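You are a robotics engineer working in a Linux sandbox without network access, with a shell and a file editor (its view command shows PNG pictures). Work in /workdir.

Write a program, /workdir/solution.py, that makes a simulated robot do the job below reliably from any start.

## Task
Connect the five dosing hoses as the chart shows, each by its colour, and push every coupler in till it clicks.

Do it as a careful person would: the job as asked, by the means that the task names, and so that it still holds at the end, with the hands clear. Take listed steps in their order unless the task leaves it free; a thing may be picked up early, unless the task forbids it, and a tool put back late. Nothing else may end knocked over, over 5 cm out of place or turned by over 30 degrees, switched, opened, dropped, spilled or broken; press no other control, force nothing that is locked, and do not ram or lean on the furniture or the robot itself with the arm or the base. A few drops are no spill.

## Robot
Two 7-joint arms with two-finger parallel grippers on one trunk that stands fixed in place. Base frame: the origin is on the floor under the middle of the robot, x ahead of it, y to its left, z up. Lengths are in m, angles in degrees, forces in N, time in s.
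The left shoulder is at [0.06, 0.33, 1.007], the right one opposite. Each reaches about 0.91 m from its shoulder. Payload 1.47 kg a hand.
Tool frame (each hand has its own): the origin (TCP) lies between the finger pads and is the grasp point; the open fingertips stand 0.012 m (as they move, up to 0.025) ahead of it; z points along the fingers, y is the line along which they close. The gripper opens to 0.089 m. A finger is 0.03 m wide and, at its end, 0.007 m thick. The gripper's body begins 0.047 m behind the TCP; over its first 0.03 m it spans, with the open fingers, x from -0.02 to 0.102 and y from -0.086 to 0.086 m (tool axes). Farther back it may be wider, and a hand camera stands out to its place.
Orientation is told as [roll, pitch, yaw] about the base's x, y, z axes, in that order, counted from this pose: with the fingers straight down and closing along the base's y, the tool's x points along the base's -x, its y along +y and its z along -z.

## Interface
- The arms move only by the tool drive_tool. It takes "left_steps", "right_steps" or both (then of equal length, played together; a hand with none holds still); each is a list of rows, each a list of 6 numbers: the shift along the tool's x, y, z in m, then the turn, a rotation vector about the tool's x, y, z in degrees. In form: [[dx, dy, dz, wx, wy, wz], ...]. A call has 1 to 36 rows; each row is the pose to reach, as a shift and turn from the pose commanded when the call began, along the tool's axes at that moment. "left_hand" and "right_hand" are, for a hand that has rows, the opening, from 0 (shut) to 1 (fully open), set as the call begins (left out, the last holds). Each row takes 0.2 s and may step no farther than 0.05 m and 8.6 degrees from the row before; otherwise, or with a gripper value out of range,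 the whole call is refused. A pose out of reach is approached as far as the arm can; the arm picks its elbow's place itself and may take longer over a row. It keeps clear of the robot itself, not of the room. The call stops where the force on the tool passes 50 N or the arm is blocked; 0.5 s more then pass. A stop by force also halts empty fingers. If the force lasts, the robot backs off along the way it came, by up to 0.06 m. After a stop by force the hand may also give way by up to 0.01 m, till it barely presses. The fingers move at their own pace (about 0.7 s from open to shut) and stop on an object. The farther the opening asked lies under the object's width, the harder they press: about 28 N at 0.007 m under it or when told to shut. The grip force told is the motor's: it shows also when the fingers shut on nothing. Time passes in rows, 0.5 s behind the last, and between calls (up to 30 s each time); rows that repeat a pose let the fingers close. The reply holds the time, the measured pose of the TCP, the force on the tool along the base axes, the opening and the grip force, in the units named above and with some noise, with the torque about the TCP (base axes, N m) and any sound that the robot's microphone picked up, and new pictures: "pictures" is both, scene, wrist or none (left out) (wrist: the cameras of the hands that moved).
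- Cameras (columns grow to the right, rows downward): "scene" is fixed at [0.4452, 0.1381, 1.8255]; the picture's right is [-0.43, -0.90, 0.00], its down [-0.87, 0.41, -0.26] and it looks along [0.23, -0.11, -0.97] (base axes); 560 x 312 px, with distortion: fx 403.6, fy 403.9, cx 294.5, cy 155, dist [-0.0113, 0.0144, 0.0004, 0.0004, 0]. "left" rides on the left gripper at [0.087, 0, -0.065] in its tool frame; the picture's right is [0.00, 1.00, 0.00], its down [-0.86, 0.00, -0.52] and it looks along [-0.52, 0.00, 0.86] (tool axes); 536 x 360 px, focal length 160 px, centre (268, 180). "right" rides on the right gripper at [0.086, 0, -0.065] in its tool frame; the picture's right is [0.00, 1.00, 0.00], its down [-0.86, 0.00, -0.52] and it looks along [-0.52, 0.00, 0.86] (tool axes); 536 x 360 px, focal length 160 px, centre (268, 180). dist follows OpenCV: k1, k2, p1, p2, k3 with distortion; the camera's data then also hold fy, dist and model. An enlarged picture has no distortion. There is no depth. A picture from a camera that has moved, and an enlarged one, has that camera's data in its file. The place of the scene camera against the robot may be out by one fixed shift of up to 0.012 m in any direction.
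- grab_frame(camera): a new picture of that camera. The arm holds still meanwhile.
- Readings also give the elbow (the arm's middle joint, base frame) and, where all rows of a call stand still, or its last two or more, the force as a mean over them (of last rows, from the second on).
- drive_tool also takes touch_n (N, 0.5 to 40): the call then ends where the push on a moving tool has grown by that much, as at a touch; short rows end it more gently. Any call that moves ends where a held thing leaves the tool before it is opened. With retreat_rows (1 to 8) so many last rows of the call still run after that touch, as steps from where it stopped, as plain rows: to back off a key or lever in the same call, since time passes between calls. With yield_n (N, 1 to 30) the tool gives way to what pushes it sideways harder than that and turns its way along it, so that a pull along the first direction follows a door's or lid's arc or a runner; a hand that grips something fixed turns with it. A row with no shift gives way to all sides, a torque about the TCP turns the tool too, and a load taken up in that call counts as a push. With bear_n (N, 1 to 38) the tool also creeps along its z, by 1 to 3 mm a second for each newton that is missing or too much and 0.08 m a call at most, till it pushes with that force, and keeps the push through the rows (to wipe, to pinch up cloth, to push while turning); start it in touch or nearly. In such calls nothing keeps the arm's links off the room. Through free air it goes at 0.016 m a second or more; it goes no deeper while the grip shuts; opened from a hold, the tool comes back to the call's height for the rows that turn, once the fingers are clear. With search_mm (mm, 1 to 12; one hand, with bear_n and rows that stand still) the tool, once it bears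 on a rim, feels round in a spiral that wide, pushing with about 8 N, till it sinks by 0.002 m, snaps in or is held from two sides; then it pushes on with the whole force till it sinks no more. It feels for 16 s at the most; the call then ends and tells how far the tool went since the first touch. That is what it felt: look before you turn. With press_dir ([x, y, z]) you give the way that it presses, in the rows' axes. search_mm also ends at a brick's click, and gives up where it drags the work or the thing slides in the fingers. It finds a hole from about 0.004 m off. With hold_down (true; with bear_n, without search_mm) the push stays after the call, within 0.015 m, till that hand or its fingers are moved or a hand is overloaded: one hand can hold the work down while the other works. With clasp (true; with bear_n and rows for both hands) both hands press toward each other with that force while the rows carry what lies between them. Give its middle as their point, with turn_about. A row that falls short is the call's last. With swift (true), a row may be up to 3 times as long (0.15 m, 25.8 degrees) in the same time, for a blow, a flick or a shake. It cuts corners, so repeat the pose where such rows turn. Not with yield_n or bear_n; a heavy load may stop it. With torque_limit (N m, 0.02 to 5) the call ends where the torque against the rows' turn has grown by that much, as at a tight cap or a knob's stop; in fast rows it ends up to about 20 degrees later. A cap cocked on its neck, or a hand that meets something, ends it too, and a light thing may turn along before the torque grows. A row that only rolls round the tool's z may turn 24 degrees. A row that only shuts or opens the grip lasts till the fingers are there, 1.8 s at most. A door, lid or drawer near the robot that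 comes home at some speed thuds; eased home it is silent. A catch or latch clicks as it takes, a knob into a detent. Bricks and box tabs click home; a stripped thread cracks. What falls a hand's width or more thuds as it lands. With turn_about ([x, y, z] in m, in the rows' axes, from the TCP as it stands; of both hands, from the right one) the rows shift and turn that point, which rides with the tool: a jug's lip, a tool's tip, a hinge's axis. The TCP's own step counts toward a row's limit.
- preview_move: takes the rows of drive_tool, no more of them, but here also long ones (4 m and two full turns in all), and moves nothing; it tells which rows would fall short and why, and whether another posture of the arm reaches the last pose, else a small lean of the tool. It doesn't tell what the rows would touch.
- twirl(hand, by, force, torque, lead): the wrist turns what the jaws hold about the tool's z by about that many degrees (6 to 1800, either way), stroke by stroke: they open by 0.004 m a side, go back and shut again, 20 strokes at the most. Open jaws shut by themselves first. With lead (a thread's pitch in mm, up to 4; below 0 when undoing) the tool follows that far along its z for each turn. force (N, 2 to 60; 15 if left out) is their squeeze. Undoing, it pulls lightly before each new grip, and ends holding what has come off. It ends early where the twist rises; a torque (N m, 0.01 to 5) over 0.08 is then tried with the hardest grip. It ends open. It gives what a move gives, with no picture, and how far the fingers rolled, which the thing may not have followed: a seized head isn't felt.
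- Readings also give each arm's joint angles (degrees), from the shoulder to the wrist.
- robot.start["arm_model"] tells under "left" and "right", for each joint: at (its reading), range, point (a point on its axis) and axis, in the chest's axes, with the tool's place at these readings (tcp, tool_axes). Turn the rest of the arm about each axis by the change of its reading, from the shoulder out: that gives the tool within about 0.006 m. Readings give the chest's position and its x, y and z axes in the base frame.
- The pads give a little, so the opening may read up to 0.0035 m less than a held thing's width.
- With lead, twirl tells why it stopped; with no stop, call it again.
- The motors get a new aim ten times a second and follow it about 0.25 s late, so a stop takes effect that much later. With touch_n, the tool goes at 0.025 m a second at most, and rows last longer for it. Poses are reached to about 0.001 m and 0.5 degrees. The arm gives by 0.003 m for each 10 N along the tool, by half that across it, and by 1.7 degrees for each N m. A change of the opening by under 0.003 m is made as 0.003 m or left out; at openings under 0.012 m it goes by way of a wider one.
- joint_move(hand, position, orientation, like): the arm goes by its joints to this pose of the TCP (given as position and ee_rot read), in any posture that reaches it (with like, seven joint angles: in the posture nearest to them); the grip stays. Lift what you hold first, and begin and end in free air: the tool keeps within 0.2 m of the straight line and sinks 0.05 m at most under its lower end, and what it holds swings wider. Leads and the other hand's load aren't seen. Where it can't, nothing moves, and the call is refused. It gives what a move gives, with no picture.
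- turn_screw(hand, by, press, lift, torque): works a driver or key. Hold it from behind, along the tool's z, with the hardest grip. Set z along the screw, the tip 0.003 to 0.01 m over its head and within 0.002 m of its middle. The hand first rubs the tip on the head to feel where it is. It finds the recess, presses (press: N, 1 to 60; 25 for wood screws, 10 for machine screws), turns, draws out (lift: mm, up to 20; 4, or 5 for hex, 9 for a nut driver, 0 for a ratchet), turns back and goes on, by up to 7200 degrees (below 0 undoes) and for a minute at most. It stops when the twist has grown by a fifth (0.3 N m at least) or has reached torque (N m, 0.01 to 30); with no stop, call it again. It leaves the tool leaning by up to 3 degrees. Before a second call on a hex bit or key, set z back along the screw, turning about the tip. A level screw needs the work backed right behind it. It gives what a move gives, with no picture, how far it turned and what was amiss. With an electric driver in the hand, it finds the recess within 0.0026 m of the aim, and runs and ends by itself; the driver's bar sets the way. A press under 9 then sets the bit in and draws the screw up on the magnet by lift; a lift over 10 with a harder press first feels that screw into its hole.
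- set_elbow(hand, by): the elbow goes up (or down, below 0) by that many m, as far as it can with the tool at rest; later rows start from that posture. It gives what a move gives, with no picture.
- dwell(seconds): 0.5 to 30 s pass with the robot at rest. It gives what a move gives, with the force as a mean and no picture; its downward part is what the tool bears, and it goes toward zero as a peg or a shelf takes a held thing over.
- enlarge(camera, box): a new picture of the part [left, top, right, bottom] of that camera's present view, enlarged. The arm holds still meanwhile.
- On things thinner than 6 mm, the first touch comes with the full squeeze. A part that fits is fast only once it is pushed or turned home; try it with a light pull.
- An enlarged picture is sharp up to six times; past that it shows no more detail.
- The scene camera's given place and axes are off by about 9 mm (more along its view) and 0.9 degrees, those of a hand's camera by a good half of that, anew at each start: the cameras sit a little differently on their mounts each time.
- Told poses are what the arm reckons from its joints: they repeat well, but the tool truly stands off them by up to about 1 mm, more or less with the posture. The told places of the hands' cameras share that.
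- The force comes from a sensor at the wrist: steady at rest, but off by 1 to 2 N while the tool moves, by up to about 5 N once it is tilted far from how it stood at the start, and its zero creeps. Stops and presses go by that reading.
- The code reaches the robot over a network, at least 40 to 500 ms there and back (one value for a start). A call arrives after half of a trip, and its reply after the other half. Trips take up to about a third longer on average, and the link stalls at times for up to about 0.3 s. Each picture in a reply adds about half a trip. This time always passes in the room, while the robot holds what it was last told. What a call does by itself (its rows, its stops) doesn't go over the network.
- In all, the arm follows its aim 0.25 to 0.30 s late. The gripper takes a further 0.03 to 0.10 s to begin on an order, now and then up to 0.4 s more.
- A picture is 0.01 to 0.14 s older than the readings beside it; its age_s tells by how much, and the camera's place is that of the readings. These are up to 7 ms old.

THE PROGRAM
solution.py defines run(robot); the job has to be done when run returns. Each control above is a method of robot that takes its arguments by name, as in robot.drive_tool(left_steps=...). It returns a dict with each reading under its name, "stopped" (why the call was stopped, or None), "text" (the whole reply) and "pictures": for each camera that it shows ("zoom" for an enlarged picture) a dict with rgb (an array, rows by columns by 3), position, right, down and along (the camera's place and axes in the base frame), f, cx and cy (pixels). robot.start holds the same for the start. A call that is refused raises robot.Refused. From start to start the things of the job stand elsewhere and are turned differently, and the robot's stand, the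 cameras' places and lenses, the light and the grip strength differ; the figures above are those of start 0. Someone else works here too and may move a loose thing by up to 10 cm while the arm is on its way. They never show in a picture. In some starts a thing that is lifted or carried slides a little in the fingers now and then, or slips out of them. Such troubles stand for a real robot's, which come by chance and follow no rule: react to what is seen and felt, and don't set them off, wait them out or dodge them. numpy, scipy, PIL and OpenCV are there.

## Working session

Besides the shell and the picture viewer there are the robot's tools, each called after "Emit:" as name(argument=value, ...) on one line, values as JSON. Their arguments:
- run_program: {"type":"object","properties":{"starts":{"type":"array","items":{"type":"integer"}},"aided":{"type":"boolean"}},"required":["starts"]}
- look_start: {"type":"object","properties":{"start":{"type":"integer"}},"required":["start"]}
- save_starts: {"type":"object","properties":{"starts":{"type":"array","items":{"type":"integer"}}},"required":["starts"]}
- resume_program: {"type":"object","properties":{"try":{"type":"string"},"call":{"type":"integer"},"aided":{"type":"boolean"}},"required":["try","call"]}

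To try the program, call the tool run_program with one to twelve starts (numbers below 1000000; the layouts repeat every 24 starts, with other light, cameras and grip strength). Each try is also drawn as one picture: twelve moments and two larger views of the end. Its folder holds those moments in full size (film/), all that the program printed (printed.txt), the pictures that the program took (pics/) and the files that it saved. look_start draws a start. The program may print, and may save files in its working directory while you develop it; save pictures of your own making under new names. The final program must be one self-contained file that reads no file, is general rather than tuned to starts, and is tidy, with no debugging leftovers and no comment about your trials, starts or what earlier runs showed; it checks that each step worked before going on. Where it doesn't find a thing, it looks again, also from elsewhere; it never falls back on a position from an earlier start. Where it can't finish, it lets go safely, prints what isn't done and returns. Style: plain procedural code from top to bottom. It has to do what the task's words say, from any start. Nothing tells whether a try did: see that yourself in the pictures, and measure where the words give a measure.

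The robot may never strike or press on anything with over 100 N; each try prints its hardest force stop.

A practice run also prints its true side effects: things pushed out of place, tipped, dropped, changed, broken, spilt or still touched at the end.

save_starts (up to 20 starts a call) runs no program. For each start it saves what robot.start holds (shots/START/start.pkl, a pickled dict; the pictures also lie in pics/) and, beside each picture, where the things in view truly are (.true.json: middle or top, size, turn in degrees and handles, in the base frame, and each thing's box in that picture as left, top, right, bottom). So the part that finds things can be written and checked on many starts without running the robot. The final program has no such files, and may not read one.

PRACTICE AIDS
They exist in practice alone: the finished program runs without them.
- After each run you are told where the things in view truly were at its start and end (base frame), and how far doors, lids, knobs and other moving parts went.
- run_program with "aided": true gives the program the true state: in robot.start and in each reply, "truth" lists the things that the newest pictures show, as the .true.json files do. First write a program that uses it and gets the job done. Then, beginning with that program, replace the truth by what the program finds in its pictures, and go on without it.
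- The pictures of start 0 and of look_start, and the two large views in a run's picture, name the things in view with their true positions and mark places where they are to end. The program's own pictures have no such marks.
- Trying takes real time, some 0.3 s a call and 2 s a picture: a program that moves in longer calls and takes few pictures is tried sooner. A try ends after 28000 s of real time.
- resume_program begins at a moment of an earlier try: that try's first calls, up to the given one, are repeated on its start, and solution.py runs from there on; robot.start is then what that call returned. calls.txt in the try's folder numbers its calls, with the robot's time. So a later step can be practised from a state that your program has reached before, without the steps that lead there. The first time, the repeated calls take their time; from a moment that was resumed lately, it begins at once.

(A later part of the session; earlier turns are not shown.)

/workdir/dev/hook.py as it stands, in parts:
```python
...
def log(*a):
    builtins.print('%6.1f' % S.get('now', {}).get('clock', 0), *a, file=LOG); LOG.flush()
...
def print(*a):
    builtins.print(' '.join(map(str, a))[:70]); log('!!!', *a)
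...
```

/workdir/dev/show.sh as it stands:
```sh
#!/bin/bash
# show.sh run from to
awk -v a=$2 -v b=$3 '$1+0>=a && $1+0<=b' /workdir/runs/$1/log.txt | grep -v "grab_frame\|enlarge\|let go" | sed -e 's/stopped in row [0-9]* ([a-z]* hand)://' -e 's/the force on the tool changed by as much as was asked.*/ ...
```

```bash
cd /workdir && dev/show.sh 038_start35 684 830 | cut -c1-200
```

```text
 684.1 held [-0.0095 0.0004 0.0221] lean 10.0 moved [-0.5 0.4 1.3] short 0.0071 edges 28 match 0.75 err [ 0.2 0. -0.4] tilt 90/90
 684.1 #354 joint r [0.5746, -0.049, 0.82] [ 28 23 1 122 -5 13 -35] dq 1 F [-0.1, 0.7, -0.3] gap 0.0183 
 687.9 #355 joint r [0.5853, -0.2127, 0.843] [ 14 26 -2 148 -1 -49 -30] dq 1 F [0.1, 0.9, -0.5] gap 0.0183 
 690.3 #356 drive r [0.6589, -0.2116, 0.8349] [ 14 59 6 119 19 -85 -16] F [0.0, 0.4, -0.7] gap 0.0183 
 692.6 socket 7 [ 0.7304 -0.2745 0.7857] [ 0.3 -0.1 0.3]
 692.6 held [-0.0077 -0.0007 0.0198] lean 5.6 moved [ 1.8 -1.1 -2.2] short 0.0052 edges 27 match 0.66 err [-0.8 1.4 0.9] tilt 9/12
 692.6 #359 drive r [0.7058, -0.2757, 0.8318] [ 5 60 4 114 8 -78 -6] F [0.4, 0.5, -0.6] gap 0.0183 
 696.4 #360 drive r {'touch_n': 2.5} [0.7116, -0.2747, 0.8231] [ 5 62 3 111 8 -78 -6] F [0.5, 0.5, 0.1] gap 0.0183 TOUCH
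 699.2 nose [0.3 0.3 0.8] tilt 0.1
 699.2 #361 drive r {'touch_n': 7} [0.7114, -0.2747, 0.823] [ 5 62 3 111 8 -78 -5] F [0.1, 0.3, 0.3] gap 0.0183 TOUCH
 701.1 push 7 False [0.3 0.4 0.8] [-0.05, -0.15, -0.14]
 701.1 #362 drive r {'bear_n': 10, 'search_mm': 5} [0.7148, -0.2763, 0.8225] [ 6 62 4 110 9 -78 -5] F [1.1, 4.1, 6.9] gap 0.0183 ['the right tool went since the first touch: [0.0033, -0.0013
 718.6 hole [ 3.8 -1.2 0.4]
 718.6 #363 drive r {'touch_n': 20} [0.713, -0.2801, 0.8283] [ 5 60 3 112 9 -77 -6] F [0.1, 0.6, -0.6] gap 0.0183 
 720.1 held [-0.0069 -0.0013 0.0194] lean 3.5 moved [ 0.8 -0.6 -0.5] short 0.0046 edges 26 match 0.74 err [-1.4 1.6 1.4] tilt 2/1
 720.1 #365 drive r [0.7056, -0.2753, 0.8302] [ 6 62 3 112 7 -80 -5] F [0.4, 0.4, -0.6] gap 0.0183 
 722.9 #366 drive r {'touch_n': 2.5} [0.7117, -0.2756, 0.8217] [ 6 64 3 110 7 -80 -5] F [0.5, 0.2, 0.3] gap 0.0183 TOUCH
 725.6 nose [ 0.2 -0. 0.9] tilt 0.1
 725.6 #367 drive r {'touch_n': 7} [0.711, -0.2755, 0.8218] [ 6 64 3 109 7 -80 -5] F [0.2, 0.3, 0.5] gap 0.0183 TOUCH
 727.4 push 7 False [-0.3 0.1 1.1] [-0.05, -0.15, -0.14]
 727.4 #368 drive r {'bear_n': 10, 'search_mm': 7} [0.7073, -0.273, 0.814] [ 7 66 3 108 9 -82 -6] F [0.9, 0.6, 0.7] gap 0.0183 SANK ['the right tool went since the first touch: [-0.0032, 0.0
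 734.5 hole [-3.2 1.7 -6.3]
 734.5 #369 drive r {'touch_n': 25} [0.7097, -0.2734, 0.8055] [ 7 70 3 104 9 -84 -6] F [0.5, 0.2, 0.3] gap 0.0183 TOUCH
 739.3 push 25 True [ 0.5 1.3 -14. ] [0.03, -0.11, -0.14]
 739.3 #370 drive r {'touch_n': 4.0} [0.7097, -0.2734, 0.8055] [ 7 70 3 104 9 -84 -6] F [-0.1, 0.4, -1.8] gap 0.0183 TOUCH
 741.2 holds -0.6 True
 741.2 #371 drive r {'right_hand': 0.34} [0.7097, -0.2734, 0.8056] [ 7 70 3 104 9 -84 -6] F [0.4, 0.3, -0.2] gap 0.0299 
 742.6 #372 drive r [0.6703, -0.2721, 0.8107] [ 7 67 3 113 10 -90 -5] F [0.2, 0.3, -0.3] gap 0.0299 
 744.4 === END purple [0, 1, 2, 3, 4, 6, 7, 8, 9] [[0.678, -0.041, 0.76], [0.563, 0.102, 0.748]]
 744.4 #373 joint r [0.5884, -0.1916, 0.8349] [ 15 25 2 145 5 -42 -3] dq 0 F [0.3, 1.0, 0.2] gap 0.0299 
 746.6 #374 joint r [0.5074, -0.1102, 0.8601] [ 26 4 0 144 -2 6 2] dq 1 F [0.1, 0.9, 0.3] gap 0.0299 
 748.7 #377 joint r [0.5676, 0.0292, 0.9203] [ 34 18 1 110 -1 31 0] dq 1 F [-0.1, 0.6, 0.3] gap 0.0299 
 751.7 spots purple 1 [[0.672, -0.045, 0.764]]
 751.7 measure purple [ 0.6725 -0.0448 0.7611] [-0.15 0.69 -0.71] edges 41 match 0.87 err [0.5 1.2 0.1] tilt 45/45
 751.7 leans left {8: 0.83, 10: 0.49, 16: 0.24, 22: 0.47, 28: 0.73}
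 751.7 leans right {8: 0.59, 10: 0.27, 16: 0.08, 22: 0.29, 28: 0.49}
 751.7 grip left [ 0.672 -0.045 0.761] cost 2.84 depth 0.004 lean 10 z [ 0.91 0.02 -0.42]
 751.7 grip right [ 0.672 -0.045 0.761] cost 2.04 depth 0.003 lean 16 z [ 0.89 0.15 -0.43]
 751.7 #380 drive r {'right_hand': 0.26} [0.5676, 0.0295, 0.9198] [ 34 18 1 110 -1 30 1] F [0.1, 0.7, 0.4] gap 0.0229 
 758.2 #381 joint r [0.5884, -0.0173, 0.8585] [ 34 23 0 128 16 -14 21] dq 0 F [-0.1, 0.6, 0.2] gap 0.0229 
 760.1 #382 joint r [0.5986, -0.0395, 0.8282] [ 36 33 -1 130 23 -35 33] dq 0 F [-0.1, 0.9, -0.2] gap 0.0229 
 761.7 #383 drive r [0.6102, -0.0622, 0.7978] [ 38 48 0 124 31 -58 42] F [0.3, 0.7, -0.1] gap 0.0229 
 763.4 refit moved [ 0.2 -0.6 0.5] turned 0.3 edges 39 match 0.81 err [0.7 0.6 0.6] tilt 45/45
 763.4 #385 drive r [0.6345, -0.0579, 0.7871] [ 37 52 0 118 30 -56 42] F [0.0, 0.7, -0.1] gap 0.0229 
 765.6 #386 drive r {'touch_n': 3} [0.6566, -0.0546, 0.7765] [ 36 55 -1 113 29 -53 42] F [0.3, 0.5, -0.2] gap 0.0229 
 768.3 #387 drive r {'right_hand': 0.0} [0.6563, -0.0544, 0.7764] [ 36 55 -1 113 29 -53 42] F [0.2, 0.6, -0.1] gap 0.0159 
 769.8 #388 drive r {'touch_n': 20} [0.6561, -0.0546, 0.8061] [ 36 50 -1 115 30 -51 40] F [0.2, 0.7, -0.5] gap 0.0159 
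 772.3 held [-0.0066 -0.0014 0.022 ] lean 18.4 moved [ 1.8 -1.4 -0.3] short 0.0041 edges 23 match 0.49 err [ 0.3 -1.7 2.6] tilt 45/46
 772.3 #390 drive r [0.6381, -0.1722, 0.8632] [ 29 38 -13 135 4 -62 25] F [0.1, 0.7, -0.3] gap 0.0159 
 776.7 #391 drive r [0.6582, -0.1723, 0.8624] [ 32 43 -20 130 -3 -63 14] F [0.2, 0.5, -0.3] gap 0.0049 the held thing left the tool; the commanded pose is now the measured 
 778.1 #392 drive r {'right_hand': 0.0} [0.6581, -0.1721, 0.8628] [ 32 43 -20 130 -3 -63 15] F [0.2, 0.8, -0.2] gap 0.0049 
 779.4 putting down RuntimeError: the right hand met something: the held thing left the tool; the commanded pose is now the measured one
 779.4 #393 drive r [0.6325, -0.1718, 0.9182] [ 34 30 -21 139 -3 -59 12] F [0.4, 0.8, -0.6] gap 0.0049 
 782.4 #394 joint r [0.6273, -0.1054, 0.8661] [ 35 20 -14 122 -10 8 66] dq 1 F [-0.1, 0.9, 0.0] gap 0.0049 
 785.1 #395 joint r [0.6258, -0.0733, 0.8405] [ 37 31 -10 99 -15 41 95] dq 0 F [0.0, 0.1, 0.1] gap 0.0049 
 786.9 #396 joint r [0.6235, -0.0421, 0.8144] [ 40 52 -7 67 -20 74 123] dq 0 F [1.1, -2.3, 0.3] gap 0.0049 
 788.7 #397 drive r {'touch_n': 3} [0.6237, -0.0413, 0.78] [ 40 55 -7 67 -20 71 124] F [1.3, -3.8, 2.0] gap 0.0049 
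 792.2 #398 drive r {'right_hand': 0.34} [0.6234, -0.0412, 0.7797] [ 40 55 -7 67 -20 71 124] F [-0.4, 0.2, 0.0] gap 0.0299 
 794.1 #399 drive r [0.6189, -0.0217, 0.819] [ 41 54 -7 62 -19 77 124] F [-0.4, -0.1, -0.1] gap 0.0299 
 795.9 put down at [ 0.6251 -0.0448 0.7616]
 795.9 !!! purple hose: the right hand met something: the held thing left the tool; the commanded pose is now the measured one
 795.9 === END purple [0, 1, 2, 3, 4, 6, 7, 8, 9] [[0.625, -0.045, 0.762], [0.563, 0.102, 0.748]]
 795.9 #400 joint r [0.4551, -0.1147, 0.8615] [ 29 -4 0 153 0 5 0] dq 0 F [0.1, 0.7, 0.1] gap 0.0299 
 799.4 #403 joint r [0.5147, 0.0257, 0.9212] [ 33 10 5 120 -1 28 1] dq 4 F [0.4, 0.4, 0.0] gap 0.0299 
 802.5 spots purple 1 [[0.618, -0.025, 0.758]]
 802.5 measure purple [ 0.6179 -0.0236 0.7555] [-0.36 0.79 -0.49] edges 34 match 0.86 err [-0.1 0.4 -0.5] tilt 61/60
 802.5 leans left {8: 0.83, 10: 0.49, 16: 0.24, 22: 0.47, 28: 0.73}
 802.5 leans right {8: 0.59, 10: 0.27, 16: 0.08, 22: 0.29, 28: 0.49}
 802.5 grip left [ 0.618 -0.024 0.756] cost 0.56 depth 0.009 lean 16 z [ 0.25 -0.14 -0.96]
 802.5 grip right [ 0.618 -0.024 0.756] cost 0.46 depth 0.009 lean 16 z [ 0.17 -0.18 -0.97]
 802.5 #406 drive r {'right_hand': 0.26} [0.5153, 0.0254, 0.9213] [ 33 10 5 120 -1 27 1] F [0.3, 0.3, 0.1] gap 0.0229 
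 808.0 #407 joint r [0.6098, -0.0192, 0.8243] [ 38 38 -5 89 -14 51 106] dq 0 F [-0.1, 0.4, 0.0] gap 0.0229 
 811.1 refit moved [ 0.2 -0.5 -0.5] turned 0.2 edges 39 match 0.82 err [ 0.2 -0.2 -0.9] tilt 60/60
 811.1 #409 drive r [0.614, -0.025, 0.7958] [ 37 41 -5 89 -14 48 106] F [-0.1, 0.4, 0.3] gap 0.0229 
 813.2 #410 drive r {'touch_n': 3} [0.62, -0.0286, 0.7734] [ 36 44 -6 88 -14 46 106] F [-0.2, 0.4, -0.1] gap 0.0229 
 815.7 #411 drive r {'right_hand': 0.0} [0.6198, -0.0285, 0.7732] [ 36 44 -6 88 -14 46 106] F [-0.2, 0.4, 0.0] gap 0.018 
 817.2 #412 drive r {'touch_n': 20} [0.6199, -0.0284, 0.804] [ 37 41 -6 88 -14 49 105] F [-0.3, 0.3, -0.4] gap 0.018 
 819.7 held [-0.0094 -0.0006 0.0172] lean 16.1 moved [-0.7 -0.6 0.6] short 0.0055 edges 30 match 0.72 err [ 0.4 1.1 -0.8] tilt 60/61
 819.7 #414 joint r [0.6146, -0.0984, 0.8352] [ 30 23 -5 123 18 5 51] dq 1 F [0.0, 1.0, 0.0] gap 0.018 
 823.4 #415 joint r [0.6101, -0.1677, 0.8666] [ 37 27 -5 135 45 -40 0] dq 1 F [-0.2, 0.6, -0.2] gap 0.018 
 826.1 #416 drive r [0.6628, -0.1697, 0.8628] [ 22 43 -8 129 0 -65 5] F [0.4, 0.8, -0.4] gap 0.018 
 828.2 socket 5 [ 0.7262 -0.1055 0.8105] [ 0.2 -0.1 0.1]
 828.2 held [-0.0091 -0.0004 0.0181] lean 15.7 moved [0.3 0.2 0.9] short 0.0055 edges 27 match 0.60 err [ 1.1 0.4 -1. ] tilt 1/1
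 828.2 #419 drive r [0.7079, -0.1097, 0.86] [ 26 49 -6 115 7 -57 2] F [0.2, 0.6, -0.5] gap 0.018 
```

```bash
cd /workdir && cat runs/0{2[2-4],3[2-8]}_*/log.txt | grep -o "heard: [a-z ,]*" | sort | uniq -c; echo; cat runs/0{2[2-4],3[2-8]}_*/log.txt | grep "heard" | grep -o "drive . {[^}]*}\|joint\|drive . \[" | sed 's/drive [lr]//; s/left_\|right_//' | sort | uniq -c; grep -B12 "#392 " runs/038_start27/log.txt | grep "leans\|grip" | cut -c1-170; python3 - <<'E'
import re,glob,numpy as np
rows=[]
for f in sorted(glob.glob('/workdir/runs/02[2-4]_*/log.txt')+glob.glob('/workdir/runs/03[68]_*/log.txt')):
    L=open(f).read().split('\n'); short=None
    for k,l in enumerate(L):
        m=re.search(r'short (\S+)',l)
        if m: short=float(m.group(1))
        m=re.search(r'push (\d+) (True|False) \[ *(\S+) +(\S+) +(\S+?) *\]',l)
        if m and m.group(1)=='25':
            q=re.search(r'\] \[([-\d ]+)\]',L[k-1]).group(1).split()
            rows.append((int(q[3]),m.group(2)=='True',-float(m.group(5)),1000*short,f.split('/')[-2]))
a=np.array([r[:4] for r in rows],float); print(len(a))
for lo,hi in ((0,60),(60,70),(70,80),(80,90),(90,100),(100,110),(110,130)):
    s=(a[:,0]>=lo)&(a[:,0]<hi); print(lo,hi,s.sum(),a[s,1].mean().round(2) if s.any() else '')
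c=a[a[:,1]>0]; print('margin to rim',np.percentile(14+c[:,3]-c[:,2],[0,1,2,5,10,25,50,90]).round(1), (14+c[:,3]-c[:,2]<2).mean())
E
```

```text
      5 heard: pop
    599 heard: snap
     18 heard: thud
      8 heard: thud, thud
      3 heard: thud, thud, thud
      1 heard: thud, thud, thud, thud

      1  {'hand': 0.25}
      6  {'hand': 0.29}
      2  {'hand': 0.34}
      5  {'touch_n': 20}
    508  {'touch_n': 25}
     90  {'touch_n': 32}
     22 joint
 663.0   leans left {3: 2.34, 10: 1.56, 16: 1.62, 22: 1.59, 28: 1.59}
 663.0   leans right {3: 2.04, 10: 0.15, 16: 0.43, 22: 0.69, 28: 0.98}
 663.0   grip left [0.567 0.191 0.748] cost 2.58 depth 0.005 lean 10 z [ 0.   -0.17 -0.98]
 663.0   grip right [0.567 0.191 0.748] cost 3.28 depth 0.004 lean 3 z [ 0.17 -0.05 -0.98]
622
0 60 10 0.6
60 70 8 0.38
70 80 4 0.5
80 90 10 0.4
90 100 36 0.64
100 110 185 0.66
110 130 369 0.8
margin to rim [-0.9  1.4  2.2  2.8  3.4  4.2  5.3  7. ] 0.017582417582417582
```

```bash
cd /workdir && wc -l src/*.py dev/hook.py && cat dev/mk.sh && cat src/a_head.py src/b_move.py
```

```text
  155 src/a_head.py
  174 src/b_move.py
  448 src/c_see.py
  178 src/d_task.py
  392 src/e_act.py
  138 src/f_run.py
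  112 dev/hook.py
 1597 total
#!/bin/bash
cd /workdir; cat src/a_head.py src/b_move.py src/c_see.py src/d_task.py src/e_act.py src/f_run.py "$@" > solution.py; python3 -c "import ast;ast.parse(open('solution.py').read())"
"""Connects the five dosing hoses as the chart shows and pushes every coupler home."""
from functools import lru_cache

import cv2
import numpy as np
from scipy import ndimage
from scipy.optimize import least_squares
from scipy.spatial.transform import Rotation as Rot

X, Y, Z = np.eye(3)
SIDE = {'left': 1, 'right': -1}
TOOL_DOWN = np.diag([-1.0, 1.0, -1.0])
HUES = {'yellow': (41, 72), 'blue': (211, 236), 'red': (-18, 11), 'purple': (252, 292), 'green': (115, 162)}

# A coupler, along its axis from its middle toward the nose: hose, ferrule, coloured hexagon, nose.
FERRULE_END, BODY_BACK, BODY_FRONT, NOSE_END = -0.027, -0.019, 0.013, 0.027
FLAT_RADIUS, CORNER_RADIUS = 0.008, 0.00924
HEXAGON = [(BODY_BACK, 0.0055), (-0.0149, CORNER_RADIUS), (0.0115, CORNER_RADIUS), (BODY_FRONT, 0.0078)]
ROUND_RIMS = [(FERRULE_END, 0.003), (FERRULE_END, 0.0042), (BODY_BACK, 0.0048), (BODY_FRONT, 0.0036), (0.0261, 0.0031)]
PROFILE = np.array(ROUND_RIMS[:3] + HEXAGON + ROUND_RIMS[3:4] + [(0.025, 0.0036), (NOSE_END, 0.002), (NOSE_END, 0)])

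# The fixed sockets from left to right (pump, injector block, water point), measured from the foot of the
# water point, and the solid parts of the dosing station as boxes in the same measure.
FIXED_SOCKETS = np.array([[-0.004, y, 0.0703] for y in (0.541, 0.469, 0.381, 0.309)]
                         + [[0.0, y, 0.0453] for y in (0.193, 0.140, 0.087)] + [[0.0, 0.0, 0.0703]])
TABLE = np.array([[-0.2, -0.07, -0.08], [0.45, 0.925, 0.0]])
LAYING_RANGE = TABLE[:, 1] + [0.04, -0.07]
FIXTURES = np.array([
    [[-0.040, 0.265, 0.0], [0.106, 0.585, 0.070]],    # pump
    [[0.035, 0.305, 0.0], [0.106, 0.545, 0.095]],     # its rotors
    [[-0.035, 0.060, 0.0], [0.025, 0.220, 0.045]],    # injector block
    [[0.025, 0.085, 0.0], [0.090, 0.195, 0.035]],     # its pipes
    [[-0.017, -0.012, 0.0], [0.017, 0.012, 0.070]],   # water point
    [[-0.012, -0.017, 0.0], [0.012, 0.017, 0.070]],
    [[0.130, -0.070, 0.0], [0.450, 0.600, 0.400]],    # room for the chart's stand
    [[-0.250, 0.930, -0.5], [0.450, 1.500, 0.190]],   # the machine beside the table
])
CAN_HUES = [(41, 72), (190, 214)]   # the yellow can has socket 0, the blue can socket 1
CAN_HEIGHT = 0.156
CAN_BOXES = np.array([
    [[-0.034, -0.058, -0.156], [0.125, 0.058, -0.020]],   # a can, measured from its socket
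    [[-0.024, -0.024, -0.030], [0.024, 0.024, 0.000]],    # its cap
    [[0.030, -0.025, -0.030], [0.125, 0.025, 0.012]],     # its handle
])
PLUGGED_BOX = np.array([[-0.009, -0.009, 0.0], [0.009, 0.009, 0.055]])

# Places to look from: back, aside and up from the point looked at, and the pitch of the tool.
LOW_VIEWS = (0.19, -0.06, 0.03, 45), (0.17, 0.06, 0.06, 35)
FRONT_VIEWS = (0.17, -0.07, 0.10, 26), (0.11, 0.07, 0.16, 22)
TOP_VIEWS = (0.13, -0.07, 0.16, 22), (0.02, 0.04, 0.22, 20)
BOW_VIEWS = (0.2, 0.08, 0.06, 76), (0.16, -0.08, 0.18, 48), (0.07, 0.05, 0.26, 28)

FINGER_END = 0.025
PICK_GAP, RELEASE_GAP, FULL_GAP = 0.023, 0.03, 0.089
GRIP_OFFSET = 0.009   # the middle of a held coupler lies this far ahead of the middle of the pads
ANY_LEAN = {lean: abs(lean) / 30 for lean in range(-30, 41, 10)}   # leans of the fingers, and what each costs

# What is known so far: the robot's latest readings, the cameras' offsets, sockets, hoses.
S = {}


# ---------------------------------------------------------------- geometry

def unit(v):
    v = np.asarray(v, float)
    return v / np.linalg.norm(v, axis=-1, keepdims=True)


def lattice(xs, ys, zs):
    return np.reshape(np.meshgrid(xs, ys, zs), (3, -1)).T


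def turn(axis, degrees):
    return Rot.from_rotvec(np.multiply.outer(np.radians(degrees), axis)).as_matrix()


def angle_between(a, b):
    return np.degrees(np.arccos(np.clip(np.sum(unit(a) * unit(b), -1), -1, 1)))


def tool_frame(roll, pitch, yaw):
    return Rot.from_euler('xyz', [roll, pitch, yaw], degrees=True).as_matrix() @ TOOL_DOWN


def grip_frame(axis, side, lean):
    """Tool axes for a coupler with this axis, taken from that side, the fingers leaning to its nose."""
    side = unit(side - np.dot(side, axis) * axis)
    cos, sin = np.cos(np.radians(lean)), np.sin(np.radians(lean))
    x, z = -axis * cos - side * sin, axis * sin - side * cos
    return np.column_stack([x, np.cross(z, x), z])


def holding_frame(held, axis, ahead):
    """Tool axes that give a held coupler this axis, with the fingers pointing about that way."""
    def triad(first, second):
        second = unit(second - np.dot(second, first) * first)
        return np.column_stack([first, second, np.cross(first, second)])
    return triad(axis, ahead) @ triad(held['axis'], Z).T


def between(start, end, share):
    """The pose that share of the way from one pose to another."""
    swing = Rot.from_matrix(start[1].T @ end[1]).as_rotvec()
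    return start[0] + share * (end[0] - start[0]), start[1] @ Rot.from_rotvec(share * swing).as_matrix()


def swing_between(a, b):
    return np.degrees(Rot.from_matrix(a.T @ b).magnitude())


# ---------------------------------------------------------------- the arms

def forward(hand, joints):
    """TCP places, tool axes, joint points and joint axes for rows of joint angles."""
    model = S['arm_model'][hand]
    change = np.radians(np.atleast_2d(joints) - model['at'])
    rot, shift = np.tile(np.eye(3), (len(change), 1, 1)), np.tile(S['chest'], (len(change), 1))
    points, axes = [], []
    for point, axis, angle in zip(np.array(model['point']), unit(model['axis']), change.T[:, :, None, None]):
        points.append(rot @ point + shift)
        axes.append(rot @ axis)
        skew = np.cross(np.eye(3), axis)
        rot = rot @ (np.eye(3) + np.sin(angle) * skew + (1 - np.cos(angle)) * skew @ skew)
        shift = points[-1] - rot @ point
    return rot @ model['tcp'] + shift, rot @ np.transpose(model['tool_axes']), np.stack(points, 1), np.stack(axes, 1)


def joint_limits(hand):
    low, high = np.transpose(S['arm_model'][hand]['range']) + [[4], [-4]]
    return np.maximum(low, [-120, -90, -80, 25, -85, -180, -180]), np.minimum(high, [120, 110, 80, 168, 85, 180, 180])


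def inverse(hand, places, frames):
    """Joint angles (elbow up, forearm little rolled) for tool poses, and their strain: inf where out of reach."""
    places, frames = np.reshape(places, (-1, 3)), np.reshape(frames, (-1, 3, 3))
    count = len(places)
    places, frames = np.tile(places, (2, 1)), np.tile(frames, (2, 1, 1))
    joints = np.repeat([[0.0, 20, 0, 100, 0, 55, 0], [0.0, 30, 0, 115, 0, -35, 0]], count, 0)
    low, high = joint_limits(hand)
    for left in np.linspace(1, 0, 40):
        place, frame, points, axes = forward(hand, joints)
        miss = np.hstack([places - place, 0.3 * Rot.from_matrix(frames @ frame.transpose(0, 2, 1)).as_rotvec()])
        slope = np.concatenate([np.cross(axes, place[:, None] - points), 0.3 * axes], 2)
        pull = (np.array([0, 0, 1, 0, 0.6, 0, 0]) * (0.08 * left ** 3 + 1e-4)) ** 2
        push = np.einsum('nij,nj->ni', slope, miss) - pull * np.radians(joints)
        slope[((joints <= low) & (push < 0)) | ((joints >= high) & (push > 0))] = 0
        push = np.einsum('nij,nj->ni', slope, miss) - pull * np.radians(joints)
        stiffness = slope @ slope.transpose(0, 2, 1) + np.diag(pull + 1e-4 * (left + 0.02))
        step = np.degrees(np.linalg.solve(stiffness, push[..., None])[..., 0])
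        joints = np.clip(joints + step / np.maximum(1, np.abs(step).max(1, keepdims=True) / 25), low, high)
    strain = (joints[:, 2] / 60) ** 2 + (joints[:, 4] / 80) ** 2
    strain += (np.clip(1 - np.minimum(joints - low, high - joints) / 15, 0, 1) ** 2).sum(1)
    strain[np.linalg.norm(miss, axis=1) > 0.001] = np.inf
    best = strain.reshape(2, count).argmin(0) * count + np.arange(count)
    return joints[best], strain[best]


def note(reply):
    S['now'].update(reply)
    return reply


def tool_pose(hand):
    return np.array(S['now'][hand + '_position'], float), tool_frame(*S['now'][hand + '_ee_rot'])


@lru_cache
def hand_spheres(gap):
    """Spheres (x, y, z, radius) in the tool frame along the edges of fingers, linkage, body and camera."""
    half = gap / 2
    finger = [[0.015, half, FINGER_END, 0], [0.015, half + 0.007, FINGER_END, 0], [0.015, half + 0.007, 0.016, 0],
              [0.015, half + 0.013, 0.014, 0], [0.015, half + 0.016, -0.022, 0.001],
              [0.019, 0.053 + 0.86 * min(half, 0.03), -0.045, 0.002], [0.022, 0.052, -0.065, 0.004],
              [0.04, 0.052, -0.15, 0.006]]
    edges = [np.multiply(finger, [x, y, 1, 1]) for x in (-1, 0, 1) for y in (-1, 1)]
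    edges += [[[x, -0.052, -0.048, 0.003], [x, 0.052, -0.048, 0.003]] for x in (-0.022, 0.022)]
    edges += [[[-0.057, y, -0.086, 0.005], [-0.057, y, -0.122, 0.005]] for y in (-0.03, 0, 0.03)]
    edges += [[[0.04, 0, -0.1, 0.012], [0.094, 0, -0.083, 0.024]], [[0, 0, -0.16, 0.052], [0, 0, -0.27, 0.052]]]
    spheres = []
    for edge in edges:
        for a, b in zip(np.array(edge[:-1]), np.array(edge[1:])):
            spheres += list(np.linspace(a, b, 2 + int(np.linalg.norm(b - a) / (0.012 + 3 * a[3]))))
    return np.unique(np.round(spheres, 5), axis=0)


def fixture_boxes():
    boxes = list(S['foot'] + FIXTURES)
    for socket in S['sockets'][:2]:
        boxes += list(socket + CAN_BOXES) if np.isfinite(socket).all() else []
    return boxes


def box_distance(points, boxes):
    """How far points lie from the nearest box; below zero inside one."""
    nearest = np.full(np.shape(points)[:-1], np.inf)
    for low, high in boxes:
        out = np.maximum(low - points, points - high)
        nearest = np.minimum(nearest, np.linalg.norm(np.maximum(out, 0), axis=-1) + np.minimum(out.max(-1), 0))
    return nearest


def clearance(points, radii):
    """For each row of spheres, the room to the table and the room to the things on it."""
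    things = fixture_boxes() + [S['sockets'][i] + PLUGGED_BOX for i in S['plugged']]
    return ((box_distance(points, [S['foot'] + TABLE]) - radii).min(-1), (box_distance(points, things) - radii).min(-1))


def hand_clearance(places, frames, gap, held=None):
    spheres = hand_spheres(gap)
    if held:
        spheres = np.vstack([spheres, [*held['centre'] + (NOSE_END - 0.004) * held['axis'], 0.004]])
    points = np.reshape(places, (-1, 1, 3)) + spheres[:, :3] @ np.reshape(frames, (-1, 3, 3)).transpose(0, 2, 1)
    return clearance(points, spheres[:, 3])


def headroom(places, frames):
    """How high the open hand stands over the table behind its fingers, where it could sweep loose hoses along."""
    spheres = hand_spheres(RELEASE_GAP)
    spheres = spheres[spheres[:, 2] < -0.015]
    return (places[:, 2:] + frames[:, 2] @ spheres[:, :3].T - spheres[:, 3]).min(1) - S['foot'][2]


def forearm_clearance(hand, joints):
    points, axes = forward(hand, joints)[2:]
    wrist = points[:, 5:6] + axes[:, 5:6] * [[-0.03], [0.03]]
    return np.min(clearance(np.hstack([wrist, np.linspace(points[:, 5], points[:, 3], 5, axis=1)]), 0.052), 0)


def arm_clearance(hand, joints, gap):
    if 'foot' not in S:
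        return np.ones(len(joints))
    places, frames = forward(hand, joints)[:2]
    return np.min([*hand_clearance(places, frames, gap, S['held'].get(hand)), forearm_clearance(hand, joints)], 0)


def glide(hand, place, frame=None, gap=None, stride=0.04, **options):
    """A straight move of the tool; returns the reply."""
    start, axes = tool_pose(hand)
    swing = np.zeros(3) if frame is None else Rot.from_matrix(axes.T @ frame).as_rotvec(degrees=True)
    step = np.r_[axes.T @ (place - start), swing]
    count = int(min(35, 1 + max(np.linalg.norm(step[:3]) / stride, np.linalg.norm(swing) / 7)))
    rows = [(step * (i + 1) / count).tolist() for i in range(count)]
    if gap is not None:
        options[hand + '_hand'] = gap / FULL_GAP
    options[hand + '_steps'] = rows if 'touch_n' in options else rows + rows[-1:]
    reply = note(S['robot'].drive_tool(**options))
    if reply['stopped'] and 'touch_n' not in options:
        raise RuntimeError('the %s hand met something: %s' % (hand, reply['stopped']))
    return reply


def set_gap(hand, gap):
    note(S['robot'].drive_tool(**{hand + '_steps': [[0.0] * 6] * 2, hand + '_hand': gap / FULL_GAP}))
    return S['now'][hand + '_finger_gap']


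def shifted(hand, joints, place):
    """The posture with the TCP moved to a place by shoulder and elbow alone."""
    joints, free = np.array(joints, float), [0, 1, 3]
    for _ in range(8):
        (now,), _, (points,), (axes,) = forward(hand, joints)
        slope = np.cross(axes, now - points)[free]
        joints[free] += np.degrees(np.linalg.solve(slope @ slope.T + 1e-3 * np.eye(3), slope @ (place - now)))
    return np.clip(joints, *joint_limits(hand))


def hop(hand, goal, pose=None, stray=0.12, splits=3):
    """Goes to a posture, in as many hops as it takes to stay clear and near the straight line.

    The wrist is bent far back by a straight move, since a move by the joints may swing the elbow round for that."""
    gap = S['now'][hand + '_finger_gap']
    path = np.linspace(S['now'][hand + '_joint angles'], goal, 15)
    places, frames = forward(hand, path)[:2]
    bow = np.linalg.norm(places[:, None] - np.linspace(places[0], places[-1], 60), axis=2).min(1).max()
    level = places[:, 2].min() > min(places[0, 2], places[-1, 2]) - min(0.03, stray / 2)
    room = arm_clearance(hand, path, gap)
    clear = bow < stray and level and room.min() > min(0.025, room[0] - 0.004, room[-1] - 0.004)
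    bent, straight = goal[5] < -55, path[0, 5] < -15 and bow < 0.02
    if (clear and (straight or not bent)) or not splits:
        if room.min() < min(0.001, room[0] - 0.003, room[-1] - 0.003):
            raise RuntimeError('no clear way for the %s arm' % hand)
        place, frame = pose or (places[-1], frames[-1])
        if bent and straight:
            return glide(hand, place, frame, stride=0.015)
        angles = Rot.from_matrix(frame @ TOOL_DOWN).as_euler('xyz', degrees=True)
        try:
            reply = note(S['robot'].joint_move(hand=hand, position=place.tolist(), orientation=angles.tolist(),
                                               like=goal.tolist()))
        except S['robot'].Refused:
            if not splits:
                return glide(hand, place, frame)
        else:
            if reply['stopped']:
                raise RuntimeError('the %s arm met something: %s' % (hand, reply['stopped']))
            return reply
    halfway = (places[0] + places[-1]) / 2
    middles = [shifted(hand, path[7], halfway + k * np.array([-0.006, 0, 0.012])) for k in range(8)]
    rooms = np.minimum(arm_clearance(hand, middles, gap), min(0.04, max(room[0], room[-1])))
    hop(hand, middles[rooms.argmax()], None, stray, splits - 1)
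    return hop(hand, goal, pose, stray, splits - 1)


def travel(hand, place, frame, stray=0.12):
    (goal,), (strain,) = inverse(hand, place, frame)
    if not np.isfinite(strain):
        raise RuntimeError('the %s arm does not reach %s' % (hand, np.round(place, 2)))
    hop(hand, goal, (np.array(place, float), frame), stray)


def facing(hand, place, pitch):
    """Tool axes that point straight away from the shoulder, raised by an angle from straight down, camera on top."""
    away = place - S['chest'] - S['arm_model'][hand]['point'][0]
    return tool_frame(0, pitch, 180 + np.degrees(np.arctan2(away[1], away[0])))


def park(hand):
    """Draws a hand back to its own side; where that way is barred, it rises first."""
    place = np.array([0.38, SIDE[hand] * 0.52, 1.06])
    try:
        if np.linalg.norm(tool_pose(hand)[0] - place) > 0.02:
            travel(hand, place, facing(hand, place, 15))
    except RuntimeError:
        glide(hand, tool_pose(hand)[0] + [-0.03, 0, 0.12])
        travel(hand, place, facing(hand, place, 15))


def use(hand):
    """Gets the other arm out of this one's way."""
    park('left' if hand == 'right' else 'right')
```

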